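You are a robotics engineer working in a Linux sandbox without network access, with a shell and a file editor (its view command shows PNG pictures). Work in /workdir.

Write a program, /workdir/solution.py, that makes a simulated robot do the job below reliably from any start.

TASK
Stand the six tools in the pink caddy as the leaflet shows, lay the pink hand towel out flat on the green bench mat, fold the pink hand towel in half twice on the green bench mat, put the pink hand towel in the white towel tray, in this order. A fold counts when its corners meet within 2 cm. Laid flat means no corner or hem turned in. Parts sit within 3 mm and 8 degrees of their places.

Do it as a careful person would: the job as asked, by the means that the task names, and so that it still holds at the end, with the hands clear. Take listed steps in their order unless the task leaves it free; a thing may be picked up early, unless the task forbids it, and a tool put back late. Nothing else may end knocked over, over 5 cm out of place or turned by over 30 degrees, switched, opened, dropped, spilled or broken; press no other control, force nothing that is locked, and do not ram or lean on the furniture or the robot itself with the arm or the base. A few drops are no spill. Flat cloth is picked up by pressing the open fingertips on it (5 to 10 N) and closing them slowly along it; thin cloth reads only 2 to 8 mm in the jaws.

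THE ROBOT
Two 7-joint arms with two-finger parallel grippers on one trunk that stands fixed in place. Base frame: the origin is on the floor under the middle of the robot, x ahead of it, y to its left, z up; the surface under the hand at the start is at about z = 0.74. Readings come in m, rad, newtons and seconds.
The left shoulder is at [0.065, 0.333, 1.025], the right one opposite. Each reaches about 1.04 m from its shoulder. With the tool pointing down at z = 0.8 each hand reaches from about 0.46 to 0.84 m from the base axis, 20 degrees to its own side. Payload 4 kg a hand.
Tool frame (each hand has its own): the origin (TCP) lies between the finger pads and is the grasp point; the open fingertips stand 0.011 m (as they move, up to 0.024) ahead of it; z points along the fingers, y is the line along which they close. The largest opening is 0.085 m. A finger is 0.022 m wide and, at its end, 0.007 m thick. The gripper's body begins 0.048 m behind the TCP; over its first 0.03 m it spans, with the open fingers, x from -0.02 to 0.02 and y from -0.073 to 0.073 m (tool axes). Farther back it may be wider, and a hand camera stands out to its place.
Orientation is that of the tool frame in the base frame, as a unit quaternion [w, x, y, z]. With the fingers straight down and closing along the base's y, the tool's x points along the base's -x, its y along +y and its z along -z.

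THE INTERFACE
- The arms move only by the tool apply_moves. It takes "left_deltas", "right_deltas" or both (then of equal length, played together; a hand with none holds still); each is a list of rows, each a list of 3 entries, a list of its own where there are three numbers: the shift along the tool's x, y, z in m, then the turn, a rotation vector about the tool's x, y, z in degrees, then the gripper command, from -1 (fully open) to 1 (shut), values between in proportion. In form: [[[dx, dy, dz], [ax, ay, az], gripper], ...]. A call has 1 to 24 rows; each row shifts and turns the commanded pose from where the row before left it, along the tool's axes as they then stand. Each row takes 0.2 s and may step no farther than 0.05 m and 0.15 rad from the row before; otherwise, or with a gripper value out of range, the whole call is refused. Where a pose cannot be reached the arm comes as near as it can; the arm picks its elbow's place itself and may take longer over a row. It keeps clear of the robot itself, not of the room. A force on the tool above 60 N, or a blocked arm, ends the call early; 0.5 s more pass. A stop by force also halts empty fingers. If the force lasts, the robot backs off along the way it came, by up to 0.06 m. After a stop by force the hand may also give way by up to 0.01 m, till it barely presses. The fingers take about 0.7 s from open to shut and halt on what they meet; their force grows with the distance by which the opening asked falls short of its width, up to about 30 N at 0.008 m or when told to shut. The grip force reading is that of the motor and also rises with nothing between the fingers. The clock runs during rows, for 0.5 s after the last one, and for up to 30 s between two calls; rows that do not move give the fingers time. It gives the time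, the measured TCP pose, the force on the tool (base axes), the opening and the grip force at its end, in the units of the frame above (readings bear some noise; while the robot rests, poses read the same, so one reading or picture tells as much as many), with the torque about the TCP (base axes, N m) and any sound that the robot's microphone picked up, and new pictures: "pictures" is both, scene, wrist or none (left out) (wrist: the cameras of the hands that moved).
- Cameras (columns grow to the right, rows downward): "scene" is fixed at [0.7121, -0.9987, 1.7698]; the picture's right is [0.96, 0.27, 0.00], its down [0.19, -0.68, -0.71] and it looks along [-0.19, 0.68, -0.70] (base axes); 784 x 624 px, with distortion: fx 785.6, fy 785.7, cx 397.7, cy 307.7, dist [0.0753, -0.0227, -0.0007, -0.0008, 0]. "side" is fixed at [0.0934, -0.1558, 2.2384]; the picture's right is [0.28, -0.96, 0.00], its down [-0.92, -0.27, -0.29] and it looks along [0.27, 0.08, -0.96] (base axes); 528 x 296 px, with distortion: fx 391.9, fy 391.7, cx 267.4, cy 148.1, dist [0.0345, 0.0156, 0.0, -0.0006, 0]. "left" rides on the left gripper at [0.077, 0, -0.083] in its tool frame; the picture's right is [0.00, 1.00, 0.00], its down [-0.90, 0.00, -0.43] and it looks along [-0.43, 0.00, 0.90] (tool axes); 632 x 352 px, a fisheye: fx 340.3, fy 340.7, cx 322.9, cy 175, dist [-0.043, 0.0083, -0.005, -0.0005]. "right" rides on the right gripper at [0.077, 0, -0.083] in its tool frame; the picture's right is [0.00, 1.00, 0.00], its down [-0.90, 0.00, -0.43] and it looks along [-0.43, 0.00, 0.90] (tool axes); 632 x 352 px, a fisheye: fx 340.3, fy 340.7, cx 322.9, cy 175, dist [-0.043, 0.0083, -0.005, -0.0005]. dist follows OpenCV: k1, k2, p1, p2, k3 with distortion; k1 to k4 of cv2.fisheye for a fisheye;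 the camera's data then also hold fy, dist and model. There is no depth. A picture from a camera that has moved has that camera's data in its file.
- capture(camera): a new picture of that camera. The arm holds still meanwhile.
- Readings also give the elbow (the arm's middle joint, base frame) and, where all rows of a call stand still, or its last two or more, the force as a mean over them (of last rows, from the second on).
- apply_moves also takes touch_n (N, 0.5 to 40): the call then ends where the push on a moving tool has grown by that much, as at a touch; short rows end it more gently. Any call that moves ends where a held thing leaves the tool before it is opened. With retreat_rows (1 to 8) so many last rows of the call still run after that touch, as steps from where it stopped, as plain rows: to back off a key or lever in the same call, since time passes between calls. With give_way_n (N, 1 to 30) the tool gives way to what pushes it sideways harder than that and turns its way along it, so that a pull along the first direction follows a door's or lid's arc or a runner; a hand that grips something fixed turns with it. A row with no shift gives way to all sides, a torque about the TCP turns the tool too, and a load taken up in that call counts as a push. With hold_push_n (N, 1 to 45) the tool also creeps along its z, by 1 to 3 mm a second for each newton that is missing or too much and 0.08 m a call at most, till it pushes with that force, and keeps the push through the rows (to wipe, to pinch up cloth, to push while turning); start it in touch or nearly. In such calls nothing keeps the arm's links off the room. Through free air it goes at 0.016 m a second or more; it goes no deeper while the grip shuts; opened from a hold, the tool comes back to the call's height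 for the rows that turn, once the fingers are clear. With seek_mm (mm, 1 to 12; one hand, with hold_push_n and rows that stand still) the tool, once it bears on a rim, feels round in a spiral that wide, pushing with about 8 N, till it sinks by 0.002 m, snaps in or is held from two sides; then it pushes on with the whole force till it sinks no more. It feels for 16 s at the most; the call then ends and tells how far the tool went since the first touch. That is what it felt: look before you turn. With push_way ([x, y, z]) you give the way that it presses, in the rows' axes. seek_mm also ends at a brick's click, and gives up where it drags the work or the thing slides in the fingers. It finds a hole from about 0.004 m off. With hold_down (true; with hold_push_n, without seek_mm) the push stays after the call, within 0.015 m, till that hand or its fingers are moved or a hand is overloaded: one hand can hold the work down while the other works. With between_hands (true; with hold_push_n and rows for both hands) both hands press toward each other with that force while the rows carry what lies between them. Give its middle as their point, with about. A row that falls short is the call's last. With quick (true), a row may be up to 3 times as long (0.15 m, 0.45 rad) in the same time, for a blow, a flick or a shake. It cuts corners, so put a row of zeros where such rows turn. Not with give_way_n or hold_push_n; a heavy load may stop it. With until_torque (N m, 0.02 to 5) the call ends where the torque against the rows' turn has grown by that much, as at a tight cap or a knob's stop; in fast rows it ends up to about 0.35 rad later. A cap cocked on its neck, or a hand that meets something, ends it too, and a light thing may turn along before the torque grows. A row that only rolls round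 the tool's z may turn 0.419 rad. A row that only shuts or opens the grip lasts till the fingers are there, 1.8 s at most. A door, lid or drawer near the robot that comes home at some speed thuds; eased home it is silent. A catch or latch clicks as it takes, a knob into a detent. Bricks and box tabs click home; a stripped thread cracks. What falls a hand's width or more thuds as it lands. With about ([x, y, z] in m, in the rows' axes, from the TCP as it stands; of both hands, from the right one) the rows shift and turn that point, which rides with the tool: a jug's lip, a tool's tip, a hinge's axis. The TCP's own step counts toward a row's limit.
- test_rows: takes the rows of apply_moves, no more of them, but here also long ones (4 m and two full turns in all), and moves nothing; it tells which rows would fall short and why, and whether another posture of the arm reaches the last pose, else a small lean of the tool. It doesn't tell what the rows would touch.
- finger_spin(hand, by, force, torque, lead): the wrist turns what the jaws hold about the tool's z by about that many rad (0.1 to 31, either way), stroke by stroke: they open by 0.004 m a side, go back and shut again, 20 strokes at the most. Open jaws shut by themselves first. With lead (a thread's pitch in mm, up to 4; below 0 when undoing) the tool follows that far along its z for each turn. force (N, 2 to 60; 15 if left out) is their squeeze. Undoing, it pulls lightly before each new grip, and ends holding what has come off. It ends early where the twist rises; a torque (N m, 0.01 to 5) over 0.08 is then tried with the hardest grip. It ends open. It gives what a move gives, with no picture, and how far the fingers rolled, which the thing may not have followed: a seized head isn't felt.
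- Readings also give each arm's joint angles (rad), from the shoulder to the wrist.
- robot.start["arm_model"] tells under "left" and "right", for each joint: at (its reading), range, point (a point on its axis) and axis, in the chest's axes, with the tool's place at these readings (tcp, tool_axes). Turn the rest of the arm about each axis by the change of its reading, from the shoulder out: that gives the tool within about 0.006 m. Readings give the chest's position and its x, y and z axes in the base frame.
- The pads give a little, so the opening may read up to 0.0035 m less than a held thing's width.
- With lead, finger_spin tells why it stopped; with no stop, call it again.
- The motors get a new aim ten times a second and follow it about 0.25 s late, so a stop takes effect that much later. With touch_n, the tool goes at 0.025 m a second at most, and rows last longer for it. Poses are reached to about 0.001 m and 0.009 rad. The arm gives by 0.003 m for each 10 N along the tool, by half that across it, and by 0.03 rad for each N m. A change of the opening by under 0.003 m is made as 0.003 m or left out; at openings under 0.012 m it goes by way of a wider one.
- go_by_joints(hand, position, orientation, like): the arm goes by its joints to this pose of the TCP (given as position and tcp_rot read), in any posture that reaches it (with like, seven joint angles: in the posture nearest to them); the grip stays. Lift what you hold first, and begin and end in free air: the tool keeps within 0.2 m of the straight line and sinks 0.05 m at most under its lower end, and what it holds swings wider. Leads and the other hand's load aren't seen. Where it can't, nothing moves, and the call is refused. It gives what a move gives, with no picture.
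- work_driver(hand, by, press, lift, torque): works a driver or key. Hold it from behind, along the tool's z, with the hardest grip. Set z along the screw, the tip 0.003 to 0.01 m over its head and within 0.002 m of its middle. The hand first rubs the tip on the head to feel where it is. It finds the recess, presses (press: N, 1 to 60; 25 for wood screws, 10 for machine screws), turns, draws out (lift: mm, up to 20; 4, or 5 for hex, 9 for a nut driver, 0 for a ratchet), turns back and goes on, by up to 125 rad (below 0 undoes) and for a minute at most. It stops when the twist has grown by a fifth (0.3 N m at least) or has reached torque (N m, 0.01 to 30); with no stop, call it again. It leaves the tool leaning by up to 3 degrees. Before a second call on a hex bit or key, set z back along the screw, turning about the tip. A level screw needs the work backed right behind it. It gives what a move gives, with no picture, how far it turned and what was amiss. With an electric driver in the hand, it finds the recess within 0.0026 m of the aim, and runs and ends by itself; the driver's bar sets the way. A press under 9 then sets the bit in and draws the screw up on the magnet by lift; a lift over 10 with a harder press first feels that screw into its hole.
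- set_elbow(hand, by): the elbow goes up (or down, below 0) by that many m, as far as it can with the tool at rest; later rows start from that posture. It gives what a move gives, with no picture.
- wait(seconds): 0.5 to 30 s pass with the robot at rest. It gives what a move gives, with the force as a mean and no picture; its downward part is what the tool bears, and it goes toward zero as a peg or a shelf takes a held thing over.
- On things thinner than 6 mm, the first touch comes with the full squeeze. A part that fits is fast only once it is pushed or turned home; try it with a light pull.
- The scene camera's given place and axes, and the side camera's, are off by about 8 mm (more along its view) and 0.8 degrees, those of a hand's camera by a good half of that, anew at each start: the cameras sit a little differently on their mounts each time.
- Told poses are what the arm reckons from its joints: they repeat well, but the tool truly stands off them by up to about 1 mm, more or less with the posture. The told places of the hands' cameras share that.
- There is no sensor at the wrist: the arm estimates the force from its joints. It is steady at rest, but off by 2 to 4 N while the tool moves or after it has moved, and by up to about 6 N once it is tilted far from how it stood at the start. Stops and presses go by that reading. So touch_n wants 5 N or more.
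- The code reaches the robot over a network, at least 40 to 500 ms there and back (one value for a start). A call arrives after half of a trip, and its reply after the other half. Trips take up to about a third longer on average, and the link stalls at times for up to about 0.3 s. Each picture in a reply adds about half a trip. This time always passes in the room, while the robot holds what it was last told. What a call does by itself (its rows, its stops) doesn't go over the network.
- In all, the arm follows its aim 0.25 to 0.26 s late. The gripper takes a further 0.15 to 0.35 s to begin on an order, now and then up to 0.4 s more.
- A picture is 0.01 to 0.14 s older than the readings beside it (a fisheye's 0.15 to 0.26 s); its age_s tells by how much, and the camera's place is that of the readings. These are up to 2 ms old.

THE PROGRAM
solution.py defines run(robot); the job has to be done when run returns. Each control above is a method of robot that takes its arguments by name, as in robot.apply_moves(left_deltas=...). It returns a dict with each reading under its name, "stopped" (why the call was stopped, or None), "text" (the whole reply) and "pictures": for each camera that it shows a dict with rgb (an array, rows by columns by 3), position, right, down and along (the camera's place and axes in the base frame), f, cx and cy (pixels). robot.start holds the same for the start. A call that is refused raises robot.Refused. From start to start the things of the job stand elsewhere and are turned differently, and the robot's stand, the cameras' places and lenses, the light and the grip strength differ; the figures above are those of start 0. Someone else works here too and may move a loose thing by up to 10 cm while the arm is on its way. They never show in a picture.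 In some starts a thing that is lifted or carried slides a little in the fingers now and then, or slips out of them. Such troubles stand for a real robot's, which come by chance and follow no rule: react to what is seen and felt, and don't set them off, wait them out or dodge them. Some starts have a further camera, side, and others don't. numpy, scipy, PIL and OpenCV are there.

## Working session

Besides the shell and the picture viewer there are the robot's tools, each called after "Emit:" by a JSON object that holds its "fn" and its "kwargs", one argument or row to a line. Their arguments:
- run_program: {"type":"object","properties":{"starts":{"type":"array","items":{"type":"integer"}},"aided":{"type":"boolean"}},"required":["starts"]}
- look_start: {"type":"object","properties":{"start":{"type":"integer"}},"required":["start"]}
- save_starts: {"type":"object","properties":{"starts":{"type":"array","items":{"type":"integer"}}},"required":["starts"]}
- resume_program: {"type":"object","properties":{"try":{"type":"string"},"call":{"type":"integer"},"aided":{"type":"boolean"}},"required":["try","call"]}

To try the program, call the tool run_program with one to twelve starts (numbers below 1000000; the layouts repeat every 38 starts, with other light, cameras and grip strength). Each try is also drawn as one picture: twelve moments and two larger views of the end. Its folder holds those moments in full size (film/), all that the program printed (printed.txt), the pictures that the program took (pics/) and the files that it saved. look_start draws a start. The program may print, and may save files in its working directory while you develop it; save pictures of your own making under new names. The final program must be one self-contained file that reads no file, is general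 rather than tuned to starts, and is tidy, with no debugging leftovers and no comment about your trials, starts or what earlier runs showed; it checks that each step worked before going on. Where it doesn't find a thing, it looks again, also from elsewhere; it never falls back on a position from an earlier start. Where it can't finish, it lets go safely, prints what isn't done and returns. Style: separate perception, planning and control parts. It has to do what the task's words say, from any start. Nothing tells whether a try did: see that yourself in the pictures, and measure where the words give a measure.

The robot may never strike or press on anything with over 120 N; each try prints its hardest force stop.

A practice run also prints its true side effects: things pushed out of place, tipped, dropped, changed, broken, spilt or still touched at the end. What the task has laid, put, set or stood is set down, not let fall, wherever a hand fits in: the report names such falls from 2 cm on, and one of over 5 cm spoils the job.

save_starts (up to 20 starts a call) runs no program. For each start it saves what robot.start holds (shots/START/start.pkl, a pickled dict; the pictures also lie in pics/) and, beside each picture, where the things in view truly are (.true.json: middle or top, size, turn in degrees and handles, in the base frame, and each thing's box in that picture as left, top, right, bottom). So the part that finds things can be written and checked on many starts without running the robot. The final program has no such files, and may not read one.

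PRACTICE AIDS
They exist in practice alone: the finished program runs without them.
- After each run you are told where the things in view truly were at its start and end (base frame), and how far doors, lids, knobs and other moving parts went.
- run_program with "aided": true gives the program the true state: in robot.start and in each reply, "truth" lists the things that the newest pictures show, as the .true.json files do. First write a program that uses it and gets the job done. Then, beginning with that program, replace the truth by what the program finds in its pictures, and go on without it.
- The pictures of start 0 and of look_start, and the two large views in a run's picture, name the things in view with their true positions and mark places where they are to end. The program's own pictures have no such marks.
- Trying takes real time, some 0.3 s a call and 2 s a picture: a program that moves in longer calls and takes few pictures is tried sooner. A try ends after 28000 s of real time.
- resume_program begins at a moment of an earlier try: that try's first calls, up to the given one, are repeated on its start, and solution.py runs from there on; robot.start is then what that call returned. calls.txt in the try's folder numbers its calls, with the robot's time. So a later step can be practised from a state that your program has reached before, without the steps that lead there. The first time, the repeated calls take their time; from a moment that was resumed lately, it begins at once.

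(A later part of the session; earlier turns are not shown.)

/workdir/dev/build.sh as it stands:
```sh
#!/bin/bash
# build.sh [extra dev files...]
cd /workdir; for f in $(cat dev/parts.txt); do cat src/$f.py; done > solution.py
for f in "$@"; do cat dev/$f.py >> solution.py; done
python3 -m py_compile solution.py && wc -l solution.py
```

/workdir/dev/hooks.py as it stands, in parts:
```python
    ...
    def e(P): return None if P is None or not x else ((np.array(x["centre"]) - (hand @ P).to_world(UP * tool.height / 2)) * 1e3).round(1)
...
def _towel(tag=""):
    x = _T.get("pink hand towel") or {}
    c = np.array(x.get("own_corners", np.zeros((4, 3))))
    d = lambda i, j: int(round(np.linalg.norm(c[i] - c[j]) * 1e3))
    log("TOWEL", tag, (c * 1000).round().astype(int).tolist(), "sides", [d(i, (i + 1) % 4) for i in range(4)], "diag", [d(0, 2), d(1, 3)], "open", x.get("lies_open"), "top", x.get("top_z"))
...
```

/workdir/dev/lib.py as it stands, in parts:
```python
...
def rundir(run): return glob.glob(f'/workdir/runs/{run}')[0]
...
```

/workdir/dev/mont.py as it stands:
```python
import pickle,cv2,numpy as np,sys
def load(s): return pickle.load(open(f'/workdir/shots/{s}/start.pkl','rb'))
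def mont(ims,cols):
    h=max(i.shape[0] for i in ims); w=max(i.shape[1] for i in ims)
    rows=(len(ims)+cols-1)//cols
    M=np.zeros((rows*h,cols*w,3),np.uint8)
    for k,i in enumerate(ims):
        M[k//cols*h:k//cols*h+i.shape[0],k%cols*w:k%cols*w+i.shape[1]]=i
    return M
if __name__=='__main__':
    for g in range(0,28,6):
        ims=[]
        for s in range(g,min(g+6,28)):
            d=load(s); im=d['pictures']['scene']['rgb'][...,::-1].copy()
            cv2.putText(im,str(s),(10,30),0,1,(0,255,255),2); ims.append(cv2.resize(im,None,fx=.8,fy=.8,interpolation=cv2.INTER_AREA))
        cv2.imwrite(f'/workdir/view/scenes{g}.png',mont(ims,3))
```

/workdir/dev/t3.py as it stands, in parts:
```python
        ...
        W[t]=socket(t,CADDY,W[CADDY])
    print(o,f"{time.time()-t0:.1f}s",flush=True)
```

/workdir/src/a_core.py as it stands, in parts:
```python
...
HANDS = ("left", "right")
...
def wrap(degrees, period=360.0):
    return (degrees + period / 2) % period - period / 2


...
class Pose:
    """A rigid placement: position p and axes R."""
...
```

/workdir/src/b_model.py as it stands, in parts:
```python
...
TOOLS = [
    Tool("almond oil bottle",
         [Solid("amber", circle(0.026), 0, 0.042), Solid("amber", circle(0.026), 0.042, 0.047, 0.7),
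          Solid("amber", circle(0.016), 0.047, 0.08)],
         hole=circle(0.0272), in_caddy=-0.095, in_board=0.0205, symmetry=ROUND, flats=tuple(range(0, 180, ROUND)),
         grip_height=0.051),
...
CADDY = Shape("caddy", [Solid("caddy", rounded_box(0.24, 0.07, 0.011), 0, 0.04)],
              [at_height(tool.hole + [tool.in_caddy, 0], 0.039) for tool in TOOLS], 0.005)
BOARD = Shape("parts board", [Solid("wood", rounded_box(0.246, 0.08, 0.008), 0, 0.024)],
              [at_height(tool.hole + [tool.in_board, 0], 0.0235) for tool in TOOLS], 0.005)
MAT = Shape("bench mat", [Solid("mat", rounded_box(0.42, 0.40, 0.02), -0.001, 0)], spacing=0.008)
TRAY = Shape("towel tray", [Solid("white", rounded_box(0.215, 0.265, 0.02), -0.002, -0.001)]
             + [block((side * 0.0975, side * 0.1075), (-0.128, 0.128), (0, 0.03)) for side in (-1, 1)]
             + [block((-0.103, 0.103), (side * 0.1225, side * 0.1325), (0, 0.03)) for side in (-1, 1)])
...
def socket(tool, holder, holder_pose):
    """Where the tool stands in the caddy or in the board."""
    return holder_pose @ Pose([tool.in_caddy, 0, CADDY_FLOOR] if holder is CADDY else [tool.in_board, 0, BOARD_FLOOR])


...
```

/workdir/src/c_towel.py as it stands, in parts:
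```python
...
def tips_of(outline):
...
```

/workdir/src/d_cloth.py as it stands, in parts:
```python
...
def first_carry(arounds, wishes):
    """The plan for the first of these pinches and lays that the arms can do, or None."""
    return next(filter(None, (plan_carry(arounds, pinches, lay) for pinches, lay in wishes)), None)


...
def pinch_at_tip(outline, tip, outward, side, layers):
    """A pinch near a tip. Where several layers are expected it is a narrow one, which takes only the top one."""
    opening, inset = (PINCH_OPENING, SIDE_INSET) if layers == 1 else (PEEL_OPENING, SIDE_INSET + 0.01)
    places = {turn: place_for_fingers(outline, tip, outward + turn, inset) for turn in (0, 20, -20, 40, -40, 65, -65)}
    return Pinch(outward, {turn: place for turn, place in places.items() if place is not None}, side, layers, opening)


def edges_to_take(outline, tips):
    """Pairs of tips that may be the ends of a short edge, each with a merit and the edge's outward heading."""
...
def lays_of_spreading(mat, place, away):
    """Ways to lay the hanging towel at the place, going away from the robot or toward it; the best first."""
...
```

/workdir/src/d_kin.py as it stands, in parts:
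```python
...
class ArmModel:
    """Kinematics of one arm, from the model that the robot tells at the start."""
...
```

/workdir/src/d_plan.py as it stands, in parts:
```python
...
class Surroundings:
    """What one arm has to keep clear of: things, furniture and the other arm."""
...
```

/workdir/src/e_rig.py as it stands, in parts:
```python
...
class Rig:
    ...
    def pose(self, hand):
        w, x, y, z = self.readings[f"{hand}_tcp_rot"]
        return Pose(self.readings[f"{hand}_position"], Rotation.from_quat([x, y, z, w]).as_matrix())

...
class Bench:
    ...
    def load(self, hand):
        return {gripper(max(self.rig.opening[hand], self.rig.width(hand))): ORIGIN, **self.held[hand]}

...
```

```bash
cd /workdir && python3 dev/st.py '064_*' | cut -c1-260; cat dev/tw.py; grep -n "CARRY" -A14 runs/067_start81/log.txt | tail -24 | cut -c1-260; python3 dev/tw.py runs/067_start89
```

```text
62 0.27 |S4 w-265 0.28 |L4 w100 g18 0.27 <est6> |L4 w0 [the left hand has no clear way]
exec(open('/workdir/dev/L.py').read())
def towels(run):
    for f in sorted(glob.glob(f'{rundir(run)}/d*_towel.pkl')):
        d=pickle.load(open(f,'rb')); d['n']=int(os.path.basename(f)[1:4]); yield d
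def topview(run,d,res=0.0014,W=340,H=340):
    v=mkview(d['view']); m=d['things']['bench mat'][0]; o=m+[0.235,0.24,0.003]
    im=ortho(v,o,[0,-1,0],[-1,0,0],W,H,res); f=lambda c:(int((o[1]-c[1])/res),int((o[0]-c[0])/res))
    for k,c in enumerate((d['truth'].get('pink hand towel') or {}).get('own_corners',[])): cv2.circle(im,f(c),3,(0,255,255),1); cv2.putText(im,str(k),(f(c)[0]+4,f(c)[1]),0,0.4,(255,255,0),1)
    nxt=[g for g in sorted(glob.glob(f'{rundir(run)}/d*_carry.pkl')) if 0<=int(os.path.basename(g)[1:4])-d['n']<3][:1]
    for g in nxt:
        for h,P in pickle.load(open(g,'rb'))['holds'].items():
            P=Pose(*P)
            for sg in(-1,1): cv2.polylines(im,[np.array([f(P.to_world([x,sg*y,0.023])) for x,y in((-.011,.025),(.011,.025),(.011,.032),(-.011,.032))])],True,(0,0,0) if h=='left' else (0,0,255))
    cv2.putText(im,f"{run[4:]} #{d['n']} {(d['truth'].get('pink hand towel') or {}).get('lies_open')}",(3,14),0,0.5,(0,0,0),2)
    return im
if __name__=='__main__':
    rows=[[topview(r,d) for d in towels(r)] for r in sys.argv[1:]]; n=min(6,max(map(len,rows)))
    save([im for r in rows for im in r+[np.zeros_like(r[0])]*(-len(r)%n)],n)
61- 151.4   326   #48 apply 5 {'hold_push_n': 8} | l [0.5503, 0.0727, 0.7647] e=[ 0.3 -0.5  3.3] [-0.  -0.2 -0. ] F=[-1.5, -0.7, 6.5] w=0.05 gf=0.6 | r [0.5169, -0.1669, 0.7638] e=[ 0.5 -0.1  2.4] [-0.1 -0.1 -0. ] F=[-1.8, 0.9, 8.3] w=0.0503 gf=0.9  
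62- 156.0   343   #49 apply 5 {'hold_push_n': 8} | l [0.5513, 0.0723, 0.7676] e=[0. 0. 0.] [0. 0. 0.] F=[-0.1, -0.1, 7.8] w=0.004 gf=38.0 | r [0.5179, -0.1661, 0.7669] e=[0. 0. 0.] [0. 0. 0.] F=[-1.2, 0.7, 8.3] w=0.004 gf=38.0  
63- 157.6   349   #50 apply 5  | l [0.5498, 0.073, 0.7727] e=[-1.5  0.7 -2.9] [-0.2  0.1 -0. ] F=[2.2, -0.2, 0.2] w=0.004 gf=37.6 | r [0.5169, -0.1669, 0.7706] e=[0. 0. 0.] [0. 0. 0.] F=[0.0, -0.5, 0.1] w=0.004 gf=37.7  
64- 162.8   376   #51 apply 22  | l [0.8765, 0.0413, 1.0747] e=[0. 0. 0.] [0. 0. 0.] F=[-0.9, 0.3, 1.4] w=0.004 gf=38.4 | r [0.8778, -0.2002, 1.0786] e=[-0.2  0.9 -0.4] [ 0.2 -0.1 -0. ] F=[0.0, -1.7, -0.3] w=0.004 gf=37.9  
65- 164.1   384   #52 apply 2 {'touch_n': 5} | l [0.8779, 0.0444, 1.0791] e=[-0.1 -0.6  0.1] [-0.   0.1 -0.3] F=[-0.5, -1.9, 2.2] w=0.004 gf=37.6 | r [0.8773, -0.2023, 1.0786] e=[-0.7  2.7 -0.4] [ 0.3  0.2 -0.1] F=[-0.5, 1.4, 2.9] w=0.004 gf=37.8  
66- 169.3   410   #53 apply 23  | l [0.5681, 0.0431, 0.7729] e=[ 0.1 -1.9 -0.1] [ 0.5  0.3 -0.3] F=[-0.4, -2.6, 4.1] w=0.004 gf=38.0 | r [0.5673, -0.2043, 0.7736] e=[-0.7  0.7  0.6] [-0.4  0.2 -0.2] F=[-2.1, 2.4, 1.5] w=0.004 gf=37.8  
67- 170.8   417   #54 apply 4 {'touch_n': 7} | l [0.5688, 0.0429, 0.7689] e=[0. 0. 0.] [0. 0. 0.] F=[1.1, 2.0, 4.0] w=0.004 gf=37.7 | r [0.5679, -0.2041, 0.7687] e=[0. 0. 0.] [0. 0. 0.] F=[-0.8, 2.3, 3.2] w=0.004 gf=37.6 stopped in row 4 (right hand): the forc
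68- 173.2   425   #55 apply 9 {'hold_push_n': 6} | l [0.5434, 0.0435, 0.7642] e=[0. 0. 0.] [0. 0. 0.] F=[4.4, -0.3, 4.2] w=0.0557 gf=0.4 | r [0.5429, -0.2048, 0.7635] e=[0. 0. 0.] [0. 0. 0.] F=[0.8, 0.6, 2.9] w=0.0557 gf=0.1  
--
78: 190.7   463 CARRY left [0.4964 0.0347 0.7647] yaw 89 cost 0.0 right [ 0.4968 -0.2     0.7647] yaw 89 cost 0.0 way -0.6046829816973235 kind F1
79- 202.1   473   #63 apply 1  | l [0.539, -0.0795, 1.1305] e=[ 0.2  0.5 -0.1] [-0.1 -0.1  0.1] F=[-0.3, 0.2, 2.1] w=0.0264 gf=0.0 | r [0.6051, -0.3998, 1.04] e=[0.1 0.2 0. ] [ 0.  -0.1 -0.1] F=[0.4, 1.0, 1.3] w=0.0264 gf=0.0  
80- 208.7   481   #64 go_by   | l [0.4961, 0.115, 0.9309] e=[-0.3  0.3 -0.1] [ 0.1  0.1 -0. ] F=[2.4, -0.4, 3.2] w=0.0264 gf=0.1  
81- 214.8   488   #65 go_by   | r [0.4971, -0.2797, 0.9312] e=[0.3 0.3 0.2] [ 0.1 -0.1 -0. ] F=[0.1, 1.5, -0.4] w=0.0264 gf=0.1  
82- 216.6   491   #66 apply 5  | l [0.4962, 0.0348, 0.8697] e=[-0.2  0.1  0. ] [ 0.1  0.1 -0. ] F=[0.9, 0.5, 2.2] w=0.0264 gf=0.0 | r [0.4962, -0.2, 0.8692] e=[-0.6 -0.  -0.5] [ 0.1  0.1 -0. ] F=[-0.1, -2.0, 1.7] w=0.0264 gf=0.1  
83- 216.6   493   #67 capture left
84- 216.6   493 CORNER [3.  2.5] true [[2.3, -0.8]]
85- 216.6   495   #68 capture right
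86- 216.6   495 CORNER [ 0.5 -2.5] true [[2.2, 0.1]]
87- 218.5   497   #69 apply 5  | l [0.4936, 0.0375, 0.7781] e=[ 0.1  0.2 -0.6] [ 0.1  0.1 -0. ] F=[1.5, -1.3, 2.1] w=0.0264 gf=0.1 | r [0.4963, -0.1976, 0.7787] e=[-0.  -0.1  0. ] [-0.   0.1  0.1] F=[-0.7, -0.3, 1.9] w=0.0264 gf=0.0  
88- 220.1   501   #70 apply 5 {'touch_n': 10} | l [0.494, 0.0367, 0.7653] e=[ 0.5 -0.6  2.6] [ 0.3  0.1 -0. ] F=[-2.1, 1.2, 8.4] w=0.0264 gf=0.0 | r [0.4972, -0.1975, 0.7653] e=[ 0.9 -0.   2.6] [0.3 0.1 0.1] F=[-0.1, -0.8, 6.7] w=0.0264 gf=0.3  
89- 221.7   507   #71 apply 5 {'hold_push_n': 8} | l [0.494, 0.0367, 0.7652] e=[ 0.5 -0.6  2.5] [ 0.5  0.2 -0. ] F=[-1.1, 0.0, 6.0] w=0.0264 gf=0.0 | r [0.4968, -0.1975, 0.7652] e=[ 0.5 -0.   2.5] [ 0.4 -0.   0.1] F=[0.1, -1.2, 7.5] w=0.0264 gf=0.1  
90- 223.9   516   #72 apply 5 {'hold_push_n': 8} | l [0.4959, 0.0356, 0.7707] e=[0. 0. 0.] [0. 0. 0.] F=[-0.1, 0.9, 7.5] w=0.0047 gf=11.2 | r [0.4983, -0.1952, 0.7685] e=[0. 0. 0.] [0. 0. 0.] F=[-0.4, -1.2, 2.0] w=0.0116 gf=0.1 stopped in row 4 (right hand): t
91- 225.5   523   #73 apply 5  | l [0.4944, 0.0358, 0.7753] e=[0. 0. 0.] [0. 0. 0.] F=[0.9, -0.2, 1.3] w=0.0036 gf=6.1 | r [0.4989, -0.195, 0.7763] e=[ 0.6  0.2 -0.2] [0.2 0.  0.2] F=[-2.2, 0.9, 0.3] w=0.0021 gf=37.7  
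92- 225.5   523 TOWEL hang [[496, 54, 755], [494, -213, 746], [832, -232, 743], [839, 46, 744]] sides [267, 339, 278, 343] diag [441, 431] open 0.97 top 0.76Traceback (most recent call last):
  File "/workdir/dev/tw.py", line 17, in <module>
    rows=[[topview(r,d) for d in towels(r)] for r in sys.argv[1:]]; n=min(6,max(map(len,rows)))
                                 ~~~~~~^^^
  File "/workdir/dev/tw.py", line 3, in towels
    for f in sorted(glob.glob(f'{rundir(run)}/d*_towel.pkl')):
                                 ~~~~~~^^^^^
  File "<string>", line 7, in rundir
IndexError: list index out of range
```

View /workdir/view/v.png

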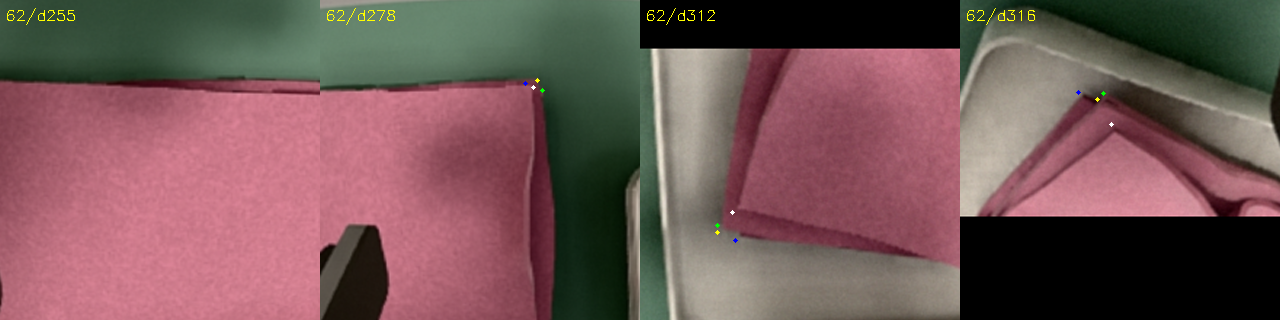

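```bash
cd /workdir && sed -n 92,110p runs/067_start81/log.txt | cut -c1-250; python3 dev/tw.py 067_start89; ls runs | cut -c1-3 | uniq -c | tail -12; python3 dev/st.py '062_*' | cut -c1-200
```

```text
 225.5   523 TOWEL hang [[496, 54, 755], [494, -213, 746], [832, -232, 743], [839, 46, 744]] sides [267, 339, 278, 343] diag [441, 431] open 0.97 top 0.76
 230.3   547   #74 apply 21  | l [0.5683, 0.0364, 0.8915] e=[-0.1  0.7 -0.9] [-0.1  0.2  0.1] F=[-1.4, -2.6, 2.2] w=0.0036 gf=6.1 | r [0.5661, -0.2032, 0.8927] e=[ 0.7 -0.1 -0.5] [-0.1 -0.1  0. ] F=[-2.1, 0.4, 1.2] w=0.0021 gf=38.3  
 230.3   550   #75 capture left
 230.3   550 CORNER [-6.5  1.5] true [[-13.5, 1.7]]
 230.3   552   #76 capture right
 230.3   552 CORNER [3.5 0. ] true [[4.5, 0.2]]
 234.1   570   #77 apply 14  | l [0.719, 0.0329, 0.7831] e=[ 0.2 -0.1  0.2] [0.1 0.2 0.2] F=[-1.0, -2.4, 4.1] w=0.0036 gf=5.8 | r [0.7312, -0.2101, 0.7851] e=[1.5 0.1 0.1] [-0.1 -0.1 -0.1] F=[-1.5, 1.4, 2.1] w=0.0021 gf=38.2  
 234.1   570 TOWEL laid [[720, 42, 758], [724, -228, 754], [759, -223, 743], [736, 51, 743]] sides [270, 37, 275, 24] diag [268, 279] open 0.47 top 0.773
 241.1   593   #78 apply 4  | l [0.7188, 0.0329, 0.7827] e=[-0.  -0.1 -0.2] [0.1 0.2 0.2] F=[-0.5, -0.9, 4.0] w=0.0217 gf=0.1 | r [0.7313, -0.2101, 0.7846] e=[ 1.6  0.1 -0.4] [-0.1 -0.1 -0.1] F=[-1.0, -0.4, 1.3] w=0.0207 gf=0.0  
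 242.1   596   #79 apply 2  | l [0.7333, 0.0333, 0.7865] e=[-0.5  0.5 -0.4] [0.  0.1 0.1] F=[-0.2, -0.8, 4.0] w=0.0217 gf=0.1 | r [0.7457, -0.2112, 0.7885] e=[ 1.  -0.9 -0.5] [-0.2 -0.1 -0.1] F=[-2.7, -0.1, 0.6] w=0.0207 gf=0.4  
 243.3   600   #80 apply 3  | l [0.748, 0.0327, 0.8014] e=[-0.8  0.  -0.5] [0.  0.1 0.1] F=[-0.3, -0.9, 3.0] w=0.0217 gf=0.1 | r [0.7609, -0.211, 0.8031] e=[ 1.2 -0.5 -0.9] [-0.1 -0.1 -0.1] F=[-2.2, 0.3, 0.3] w=0.0207 gf=0.1  
 244.8   605   #81 apply 4  | l [0.749, 0.0329, 0.8614] e=[ 0.2  0.2 -0.5] [0.2 0.1 0.2] F=[0.4, -1.2, 3.6] w=0.0217 gf=0.1 | r [0.7586, -0.211, 0.8644] e=[ 1.6 -0.   0.4] [-0.1 -0.1 -0.1] F=[-0.5, -1.2, 1.9] w=0.0207 gf=0.0  
 246.7   607   #82 apply 6  | l [0.7354, 0.1167, 0.9307] e=[ 0.1  0.6 -0.3] [0.1 0.2 0.2] F=[-0.5, -1.1, 2.4] w=0.0217 gf=0.0 | r [0.7406, -0.2946, 0.9304] e=[ 0.8 -0.6 -0.6] [-0.1 -0.2  0. ] F=[0.2, -0.9, 0.7] w=0.0207 gf=0.1  
 252.6   614   #83 go_by   | r [0.6056, -0.3999, 1.0404] e=[0.6 0.1 0.4] [ 0.1 -0.   0.2] F=[-0.1, 0.3, 0.7] w=0.0207 gf=0.0  
 254.2   616   #84 apply 1  | l [0.7355, 0.1164, 0.9306] e=[ 0.2  0.3 -0.4] [0.1 0.2 0.2] F=[0.3, -0.4, 2.2] w=0.0847 gf=0.1  
 261.8   625   #85 go_by   | l [0.5383, -0.0807, 1.1308] e=[-0.5 -0.7  0.2] [-0.1  0.   0.2] F=[0.5, -0.2, 0.6] w=0.0847 gf=0.2  
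 261.8   627   #86 capture left
 261.8   628 TOWEL look [[772, 43, 743], [796, -227, 749], [761, -221, 743], [736, 53, 743]] sides [271, 36, 275, 37] diag [264, 286] open 0.56 top 0.758
 261.8   628 SHEET [[583, 42], [604, -239], [795, -231], [772, 53]] sides [282. 192. 286. 189.] dent 11.7 blunt [ 3.  2.  3. 13.] area 0.540
      1 056
      1 057
      1 058
      1 059
      1 060
      1 061
      1 062
      1 063
      1 064
      1 065
      1 066
     12 067
62 0.27 0.27 <lean 40 way -88> g18 0.26
```

View /workdir/view/v.png

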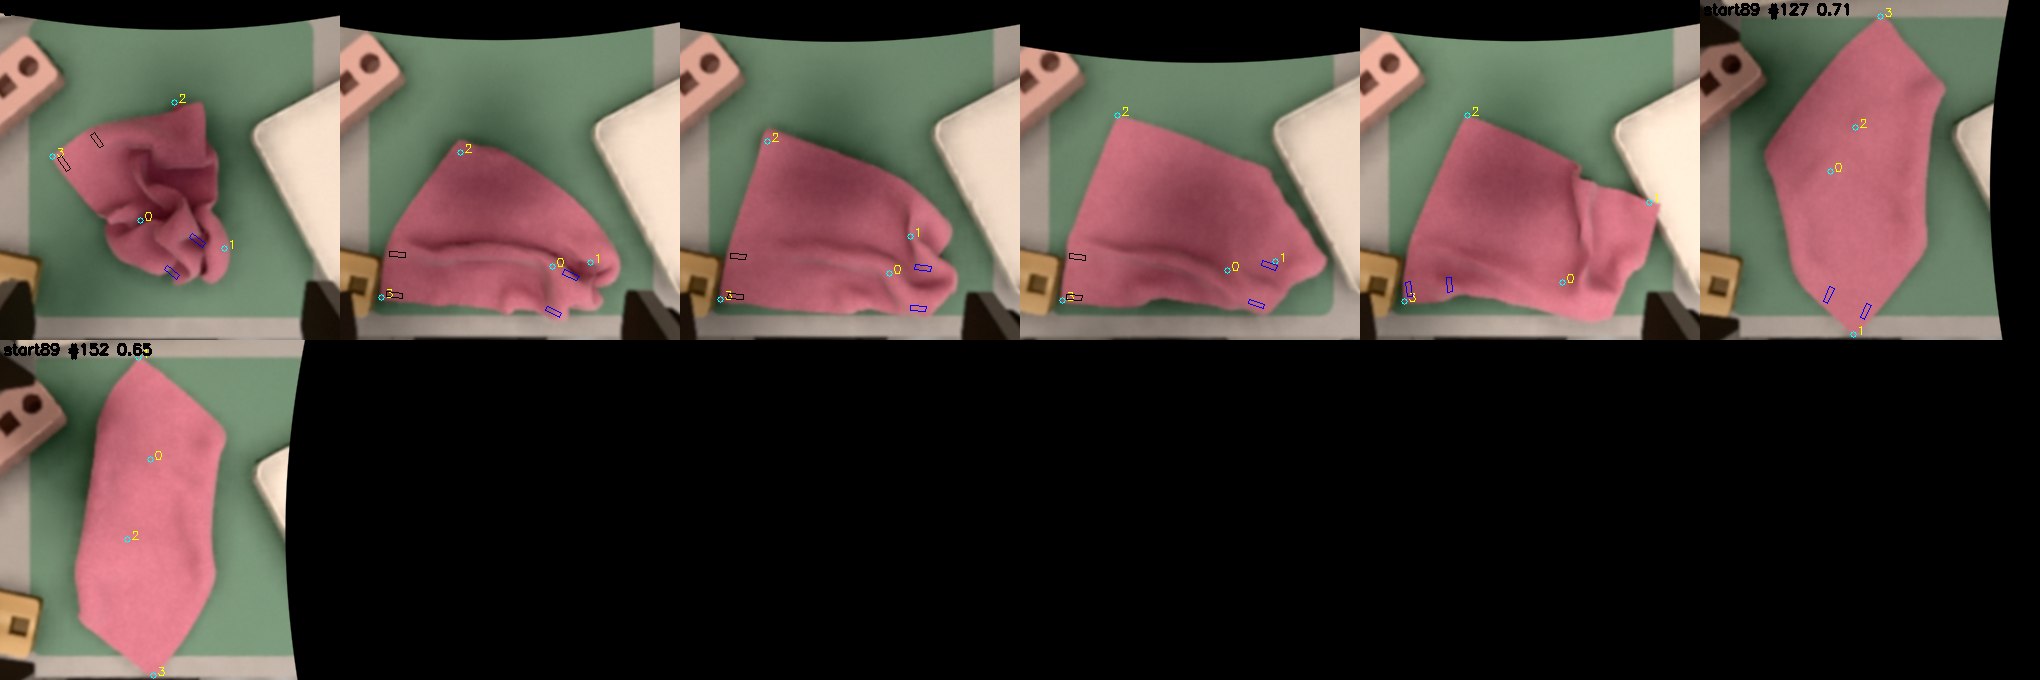

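```bash
cd /workdir && cat dev/L.py && cat dev/t12.py && grep -n "TOWEL_\|CLOTH\b" src/b_model.py src/a_core.py | head; sed -n 1,140p src/d_plan.py
```

```text
exec(open('/workdir/dev/lib.py').read())
cal=pickle.load(open('/workdir/dev/cal005.pkl','rb'))
TN={t.name:t for t in TOOLS}
def true_world(T):
    W={}
    for t in TOOLS:
        x=T.get(t.name)
        if x and not x['tilt']: W[t]=upright(x['centre'],x['foot_top_z'][0],x['yaw'])
    for sh,n in((CADDY,'manicure caddy'),(BOARD,'left manicure caddy parts board')): W[sh]=upright(T[n]['centre'],0.74,T[n]['yaw'])
    W[MAT]=upright(T['green bench mat']['top'],0.74,0); W[TRAY]=upright(T['towel tray']['top'],0.74,T['towel tray']['yaw'])
    return W
def overlay(s,sc=2,im=None,col=(0,255,255)):
    if im is None: im=cv2.resize(s.view.rgb,None,fx=sc,fy=sc,interpolation=cv2.INTER_CUBIC)
    for pts,al,c,mid,h in expected_edges(s):
        for u in s.view.project(s.pose.to_world(pts),s.camera): cv2.circle(im,(int((u[0]+.5)*sc),int((u[1]+.5)*sc)),1 if sc>2 else 0,col,-1)
    return im
def draw(v,W,sc=2):
    im=None
    for sh,P in W.items(): im=overlay(Sighting(v,sh,P,without(W,sh)),sc,im)
    return im

def err(P,Q,per=360):
    if P is None: return 'None'
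    return f"({(P.p[0]-Q.p[0])*1e3:.1f},{(P.p[1]-Q.p[1])*1e3:.1f},{(P.p[2]-Q.p[2])*1e3:.0f},{wrap(P.yaw-Q.yaw,per):.1f})"

def mkview(src):
    p,me,g,w,H=src; v=View(p,me,g)
    if H is not None: v.blank_out(gripper(w).solids[:6],Pose(*H),3)
    return v
def helds(pat):
    for f in sorted(glob.glob(f'/workdir/runs/{pat}_held.pkl')):
        d=pickle.load(open(f,'rb')); d['f']=f.split('/')[-2][:12]+'/'+f.split('/')[-1][:4]; d['tool']=TN[d['tool']]; d['held']=Pose(*d['held']); d['hand']=Pose(*d['hand']); yield d
def mount(run):
    l=[x for x in open(rundir(run)+'/log.txt') if ' calibrate' in x][0]; return np.array([float(t) for t in l.split('[')[1].split(']')[0].split()][:6])*1e-3
def views(run,cam='left'):
    P=pics(run,cam); g=View(P[0]).grey; me=mount(run) if cam=='left' else None
    for p in P[1:]:
        v=View(p,me,g); v.file=p['file']; yield v
def crop(im,uv,half,sc):
    im=cv2.copyMakeBorder(im,half*sc,half*sc,half*sc,half*sc,0); x,y=int(uv[0]*sc),int(uv[1]*sc); return im[y:y+2*half*sc,x:x+2*half*sc]
exec(open('/workdir/dev/L.py').read())
def poly(c):
    c=at_height(c,0); return points_along(c,np.roll(c,-1,0),0.002)[0][:,:2]
def desc(p): return 'NONE' if p is None else ' '.join(f"{h[0]}{wrap(H.pose.yaw+180):.0f}c{H.cost:.1f}" for h,H in p[0].items())+f" w{p[1].way:.0f}"
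def draw(p): return float((np.mean([x.pinch.point for x in p[0].values()],0)-np.mean(list(p[1].starts.values()),0))@direction(p[1].way)) if p else 0
for s in (map(int,sys.argv[1:]) if sys.argv[1:] else range(28)):
    T=truth(s); W=true_world(T); D=load(s); A={h:ArmModel(D,h) for h in HANDS}; t0=time.time()
    for t in TOOLS: W[t]=socket(t,CADDY,W[CADDY])
    ar={h:Surroundings(A[h],W) for h in HANDS}; pl=plan_spread_place(W)
    R=rot('z',pl[1])[:2,:2]; sq=Sheet(poly(pl[0]+box(.357,.278)@R.T)); out=[]
    r=plan_folding(ar,sq,FIRST_FOLDS[0]); t1=time.time()
    if r:
        p,second=r; f=p[1]; mid=sq.middle+(.078-draw(p))*direction(f.way)
        h=sheet_at(mid,f.way,.178,.288); p2=plan_second_fold(ar,h,f.way,second); dr=draw(p2)
        out=[desc(p)+' d%.2f x%.2f'%(draw(p),mid[0]),desc(p2)+' d%.2f'%dr]
        pk=sheet_at(mid+(.05-dr)*direction(second),second,.144,.178); t2=time.time()
        sl=plan_lining_up(ar,pk,f.way,second,W[TRAY],pl[0]); t3=time.time()
        if sl:
            hand,path=sl; turn=wrap(path[-1].yaw-path[0].yaw); tip=lambda P:P.to_world(UP*fingertip_reach(FULL_OPENING))[:2]
            p3=plan_stowing(ar,pk.moved(tip(path[-1]),turn),second+turn,W[TRAY])
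            out+=[f"{hand[0]} turn {turn:.0f} len {sum(np.linalg.norm(a.p-b.p) for a,b in zip(path,path[1:])):.2f} pitch {np.degrees(np.arccos(-path[0].R[2,2])):.0f} {t3-t2:.0f}s",desc(p3)+f" lean {p3[1].lean} slant {wrap(p3[1].way-W[TRAY].yaw,180):.0f}"]
        else: out+=['NO SLIDE']
    print(s,W[MAT].p[:2].round(2),' | '.join(out),f"{t1-t0:.0f}s",flush=True)
src/b_model.py:11:TOWEL_LENGTH, TOWEL_WIDTH, CLOTH, FOLD_TOLERANCE = 0.357, 0.278, 0.003, 0.02


# ---------------------------------------------------------------- keeping clear

AMPLE = 0.03
CEILING = BENCH_Z + CADDY_FLOOR + max(tool.height for tool in TOOLS) + 0.025
ORIGIN = Pose(np.zeros(3))


def lowest(load, pose):
    """The height of the lowest point of a load (shapes with their poses in the hand's frame)."""
    return min((pose @ place).to_world(shape.wireframe)[:, 2].min() for shape, place in load.items())


def gap_between(shape, pose, other, other_pose):
    """The least distance between two things, up to AMPLE."""
    relative = other_pose.inverse() @ pose
    points = relative.to_world(shape.wireframe)
    low, high = other.wireframe.min(axis=0) - 0.05, other.wireframe.max(axis=0) + 0.05
    points = points[((points > low) & (points < high)).all(axis=1)]
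    if not len(points):
        return AMPLE
    return min(AMPLE, other.gaps(points).min(), shape.gaps(relative.to_local(other.wireframe)).min())


class Surroundings:
    """What one arm has to keep clear of: things, furniture and the other arm."""

    def __init__(self, arm, things, other_arm=None, other_joints=None):
        self.arm, self.mat, self.things = arm, things[MAT], without(things)
        self.other_balls = other_arm and other_arm.balls(other_joints)
        self.other_hand = other_arm and other_arm.forward(other_joints)[0]

    def fixed_gap(self, points, radii=0.0):
        return min((FURNITURE.gaps(self.mat.to_local(points)) - radii).min(), (ROBOT_STAND.gaps(points) - radii).min())

    def gap(self, pose, load, q=None, ignore=()):
        """The least distance from the hand and its load, and with q from the arm, to anything."""
        gaps = [AMPLE]
        for shape, place in load.items():
            gaps.append(self.fixed_gap((pose @ place).to_world(shape.wireframe)))
            gaps += [gap_between(shape, pose @ place, *thing) for thing in self.things.items() if thing[0] not in ignore]
            if self.other_hand:
                gaps.append(gap_between(shape, pose @ place, gripper(FULL_OPENING), self.other_hand))
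        if q is not None:
            centres, radii = self.arm.balls(q)
            gaps.append(self.fixed_gap(centres[4:], radii[4:]))
            if self.other_balls:
                gaps.append(gap_of_balls((centres, radii), self.other_balls))
        return min(gaps)

    def leaflet_gap(self, pose, load):
        return min(LEAFLET_SPACE.gaps(self.mat.to_local((pose @ place).to_world(shape.wireframe))).min()
                   for shape, place in load.items())

    def ascent(self, pose, load, extra=0.0):
        """Poses that lead from this one up to where the hand and its load pass over everything."""
        rise = CEILING + extra - lowest(load, pose)
        heights = np.linspace(0, rise, math.ceil(rise / 0.025) + 1)[1:] if rise > 0.005 else []
        return [self.arm.within_reach(pose.raised(height)) for height in heights]


def gap_of_balls(first, second):
    distances = np.linalg.norm(first[0][:, None] - second[0][None], axis=-1)
    return (distances - first[1][:, None] - second[1][None]).min()


@dataclass
class Route:
    """Straight moves up, a swing of the joints (or a straight move) to above the goal, straight moves down."""
    up: list
    over: Pose
    posture: np.ndarray
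    down: list
    gap: float
    straight: bool


def plan_route(around, start, q, goal, load):
    """The clearest way from the start, with the joints at q, to the goal; None if there is none."""
    arm, best = around.arm, None
    for swing, extra in itertools.product((0.0, 0.5, -0.5), (0.0, 0.04, 0.1)):
        up, down = around.ascent(start, load, extra), ([goal] + around.ascent(goal, load, extra))[::-1]
        lifted, posture = [q] + (arm.follow(q, up) or []), arm.posture(down[0], swing)
        if posture is None or arm.follow(posture, down[1:]) is None:
            continue
        count = math.ceil(np.abs(posture - lifted[-1]).max() / 0.15) + 2
        gap = AMPLE
        for q_now in np.linspace(lifted[-1], posture, count)[1:]:
            pose = arm.forward(q_now)[0]
            gap = min(gap, around.gap(pose, load, q_now), lowest(load, pose) - BENCH_Z - 0.05,
                      max(around.leaflet_gap(pose, load), 0.0) + 0.008)
        if best is None or gap > best.gap + 0.003:
            best = Route(up, down[0], posture, down[1:], gap, np.abs(posture - lifted[-1]).max() < 0.25)
        if gap > 0.012:
            break
    return best


def plan_journey(around, start, q, goal, load):
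    """A clear route to the goal, or two by way of the open air over the mat; else None."""
    def clear(route):
        return route is not None and route.gap > 0.002

    direct = plan_route(around, start, q, goal, load)
    if clear(direct):
        return [direct]
    side = np.sign(around.arm.shoulder[1])
    for y, x, share in itertools.product((0.2, 0.05), (-0.05, 0.05), (0.0, 1.0)):
        stop = Pose(around.mat.p + [x, side * y, 0.3], start.toward(goal, share).R)
        first = plan_route(around, start, q, stop, load)
        second = plan_route(around, first.over, first.posture, goal, load) if clear(first) else None
        if clear(second):
            return [first, second]
    return None


def plan_look(around, target, yaw, height, pitch=0.0):
    """A hand pose from which its camera sees the target from so high, clear of the fingers."""
    load = {gripper(FULL_OPENING): ORIGIN}
    toward_middle = unit(around.mat.p + [-0.1, 0.1, 0] - at_height(target, BENCH_Z))
    for retreat, lean in itertools.product((0.0, 0.04, 0.08, 0.14, 0.22), (0, 10, -10, 20)):
        R = hand_axes(yaw, pitch + lean)
        ray = R @ rot("y", -17) @ UP
        pose = Pose(at_height(target, BENCH_Z) + ray * height / ray[2] - R @ CAMERA_ON_HAND + retreat * toward_middle, R)
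        pose = pose.raised(max(0.0, CEILING - lowest(load, pose)))
        q = around.arm.posture(pose)
        if q is not None and around.arm.joint_margin(q) > 0.1 and q[3] > 0.3:
            if min(around.gap(pose, load, q), around.leaflet_gap(pose, load) + 0.01) > 0.02:
                return pose
    return None


# ---------------------------------------------------------------- gripping and standing tools

PLAY, PAD_LENGTH = 0.014, 0.025
BEST_MERIT = 0.02


@dataclass
```

```bash
cd /workdir && cat dev/lib.py && cat > dev/t23.py <<'EOF'
exec(open('/workdir/dev/L.py').read())
run=sys.argv[1]; s=int(run.split('start')[1])%38
shapes={x.name:x for x in [MAT,TRAY,CADDY,BOARD]+TOOLS}
D=load(s); A={h:ArmModel(D,h) for h in HANDS}
for f in sorted(glob.glob(f'{rundir(run)}/d*_towel.pkl'))[1:]:
    d=pickle.load(open(f,'rb')); W={shapes[n]:Pose(*P) for n,P in d['things'].items()}
    for t in TOOLS: W[t]=socket(t,CADDY,W[CADDY])
    ar={h:Surroundings(A[h],W) for h in HANDS}; o=d['outline']; tips=tips_of(o)
    print(f[-14:], 'mat',W[MAT].p[:2].round(2),[(tuple((t.point*1e3).round()),round(t.angle)) for t in tips])
    for m,first,second,outward in sorted(edges_to_take(o,tips),key=lambda e:-e[0])[:4]:
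        pinches=[pinch_at_tip(o,tip,outward+np.clip(wrap(along-90-outward),-40,40),side,1) for tip,along,side in((first,first.going,-1),(second,second.coming,1))]
        res=[]
        for away in (True,False):
            t0=time.time(); p=first_carry(ar,((pinches,lay) for lay in lays_of_spreading(W[MAT],d['place'],away)))
            res.append(('None' if p is None else ' '.join(f"{h[0]}{wrap(H.pose.yaw+180):.0f}" for h,H in p[0].items()))+f' {time.time()-t0:.1f}s')
        print('   merit %.3f len %.3f out %.0f angles %.0f %.0f'%(m,np.linalg.norm(first.point-second.point),outward,first.angle,second.angle),res)
EOF
dev/build.sh >/dev/null; python3 dev/t23.py 067_start89
```

```text
import json,glob,pickle,sys,os,time
sys.path.insert(0,'/workdir/dev')
for _f in open('/workdir/dev/parts.txt').read().split(): exec(compile(open(f'/workdir/src/{_f}.py').read(),_f,'exec'))
from mont import mont,load
from tab import truth
np.set_printoptions(precision=4,suppress=True,linewidth=200)
def rundir(run): return glob.glob(f'/workdir/runs/{run}')[0]
def readpic(f):
    d=json.load(open(f[:-4]+'.json')); d['rgb']=cv2.imread(f)[...,::-1].copy(); d['file']=f; return d
def pic(run,name): return readpic(f'{rundir(run)}/pics/{name}.png')
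def pics(run,cam): return [readpic(f) for f in sorted(glob.glob(f'{rundir(run)}/pics/*_{cam}.png'))]
def ortho(v,o,ax,ay,w,h,res):
    g=np.array(o)+np.arange(w)[None,:,None]*res*np.array(ax)+np.arange(h)[:,None,None]*res*np.array(ay)
    uv=v.project(g).astype(np.float32); return cv2.remap(v.rgb,uv[...,0],uv[...,1],cv2.INTER_LINEAR)
def save(ims,cols=1,name='v'):
    if not isinstance(ims,list): ims=[ims]
    cv2.imwrite(f'/workdir/view/{name}.png',mont([i[...,::-1] for i in ims],cols))
Still running in the background as job /tmp/bash_jobs.1000/8df63487fb42 (pid 14325).
```

```bash
cd /workdir; cat /tmp/bash_jobs.1000/8df63487fb42/stdout | tail -30; ps aux --sort=-%cpu | head -5 | cut -c1-200; kill -- -$(cat /tmp/bash_jobs.1000/8df63487fb42/pid); cat src/d_kin.py
```

```text
import json,glob,pickle,sys,os,time
sys.path.insert(0,'/workdir/dev')
for _f in open('/workdir/dev/parts.txt').read().split(): exec(compile(open(f'/workdir/src/{_f}.py').read(),_f,'exec'))
from mont import mont,load
from tab import truth
np.set_printoptions(precision=4,suppress=True,linewidth=200)
def rundir(run): return glob.glob(f'/workdir/runs/{run}')[0]
def readpic(f):
    d=json.load(open(f[:-4]+'.json')); d['rgb']=cv2.imread(f)[...,::-1].copy(); d['file']=f; return d
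def pic(run,name): return readpic(f'{rundir(run)}/pics/{name}.png')
def pics(run,cam): return [readpic(f) for f in sorted(glob.glob(f'{rundir(run)}/pics/*_{cam}.png'))]
def ortho(v,o,ax,ay,w,h,res):
    g=np.array(o)+np.arange(w)[None,:,None]*res*np.array(ax)+np.arange(h)[:,None,None]*res*np.array(ay)
    uv=v.project(g).astype(np.float32); return cv2.remap(v.rgb,uv[...,0],uv[...,1],cv2.INTER_LINEAR)
def save(ims,cols=1,name='v'):
    if not isinstance(ims,list): ims=[ims]
    cv2.imwrite(f'/workdir/view/{name}.png',mont([i[...,::-1] for i in ims],cols))
USER       PID %CPU %MEM    VSZ   RSS TTY      STAT START   TIME COMMAND
root     13381  0.6  0.0      0     0 ?        I    09:38   0:24 [kdamond.0]
root         1  0.5  0.3  67524 14784 ?        S<Ll Dec27   4:33 /process_api --firecracker-init --addr 0.0.0.0:2024 --max-ws-buffer-size 32768 --block-local-connections --log-vsock-port 5002 --contro


# ======================================================================================
# Planning
# ======================================================================================

class ArmModel:
    """Kinematics of one arm, from the model that the robot tells at the start."""

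    def __init__(self, start, hand):
        model, chest = start["arm_model"][hand], np.array(start["chest position"])
        self.home = np.array(model["at"])
        self.limits = np.array(model["range"])
        self.points = np.array(model["point"]) + chest
        self.axes = unit(model["axis"])
        self.cross = [np.cross(np.eye(3), axis) for axis in self.axes]
        u, _, v = np.linalg.svd(np.array(model["tool_axes"]).T)
        self.tool = Pose(np.array(model["tcp"]) + chest, u @ v)
        self.shoulder = self.points[1]
        self.mirror = -np.sign(self.axes[0][2])

    def forward(self, q):
        """The tool's pose, and each joint's place and axis."""
        R, t = np.eye(3), np.zeros(3)
        points, axes = np.zeros((7, 3)), np.zeros((7, 3))
        for i, (angle, K) in enumerate(zip(q - self.home, self.cross)):
            points[i], axes[i] = R @ self.points[i] + t, R @ self.axes[i]
            R = R + R @ (math.sin(angle) * K + (1 - math.cos(angle)) * K @ K)
            t = points[i] - R @ self.points[i]
        return Pose(t, R) @ self.tool, points, axes

    def refine(self, pose, q, locked=()):
        """Joint angles near q that reach the pose, or None."""
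        q = np.array(q, float)
        for _ in range(25):
            now, points, axes = self.forward(q)
            error = np.r_[pose.p - now.p, 0.3 * now.R @ now.turn_to(pose)]
            if np.linalg.norm(error) < 5e-4:
                return q
            J = np.vstack([np.cross(axes, now.p - points).T, 0.3 * axes.T])
            J[:, list(locked)] = 0
            step = J.T @ np.linalg.solve(J @ J.T + 1e-4 * np.eye(6), error)
            q += step * min(1.0, 0.6 / (np.abs(step).max() + 1e-9))
        return None

    def posture(self, pose, swing=0.0):
        """The elbow-up posture for a pose (swing above 0 moves the elbow inward), or None."""
        wrist = pose.p - TCP_TO_WRIST * pose.R[:, 2] - self.shoulder
        span = np.linalg.norm(wrist)
        if not 0.245 < span < UPPER_ARM + FOREARM - 0.004:
            return None
        bend = math.acos((span ** 2 - UPPER_ARM ** 2 - FOREARM ** 2) / (2 * UPPER_ARM * FOREARM))
        lean = math.acos(wrist[2] / span) - math.asin(FOREARM * math.sin(bend) / span)
        q = np.array([-self.mirror * math.atan2(wrist[1], wrist[0]), lean, swing, bend, 0.0,
                      max(0.4, math.pi - lean - bend), 0.0])
        now, _, axes = self.forward(q)
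        x_now, x_goal = now.R[:, 0], pose.R[:, 0]
        q[6] = math.atan2(np.cross(x_now, x_goal) @ axes[6], x_now @ x_goal)
        q = self.refine(pose, q, locked=[2])
        if q is None:
            return None
        q[[4, 6]] = wrap(q[[4, 6]], 2 * math.pi)
        return q if self.joint_margin(q) > 0.03 else None

    def within_reach(self, pose):
        """The pose, drawn level toward the shoulder as far as the arm's length demands."""
        wrist = pose.p - TCP_TO_WRIST * pose.R[:, 2] - self.shoulder
        room = math.sqrt(max((UPPER_ARM + FOREARM - 0.012) ** 2 - wrist[2] ** 2, 0.0))
        return pose.shifted(unit(wrist * [1, 1, 0]) * min(0.0, room - np.linalg.norm(wrist[:2])))

    def balls(self, q):
        """Centres and radii of balls that cover the arm down to the gripper."""
        tool, points, _ = self.forward(q)
        knots = np.array([points[1], points[3], points[5], tool.to_world([0, 0, -0.2])])
        along = np.linspace(0, 3, 19)
        centres = np.stack([np.interp(along, range(4), knots[:, k]) for k in range(3)], axis=1)
        return centres, np.interp(along, [0, 0.3, 0.7, 1, 1.3, 1.7, 2, 2.5, 3],
                                  [0.075, 0.055, 0.055, 0.075, 0.052, 0.05, 0.068, 0.052, 0.047])

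    def joint_margin(self, q):
        return float(np.minimum(q - self.limits[:, 0], self.limits[:, 1] - q).min())

    def follow(self, q, poses):
        """The postures that the arm takes along straight moves through the poses, or None."""
        postures, now = [], self.forward(q)[0]
        for goal in poses:
            count = steps_between(now, goal, 0.06, 0.3)
            for i in range(count):
                q = self.refine(now.toward(goal, (i + 1) / count), q)
                if q is None or self.joint_margin(q) < 0.03:
                    return None
                postures.append(q)
            now = goal
        return postures


def steps_between(a, b, shift, turn):
    return max(1, math.ceil(np.linalg.norm(b.p - a.p) / shift), math.ceil(np.linalg.norm(a.turn_to(b)) / turn))
```

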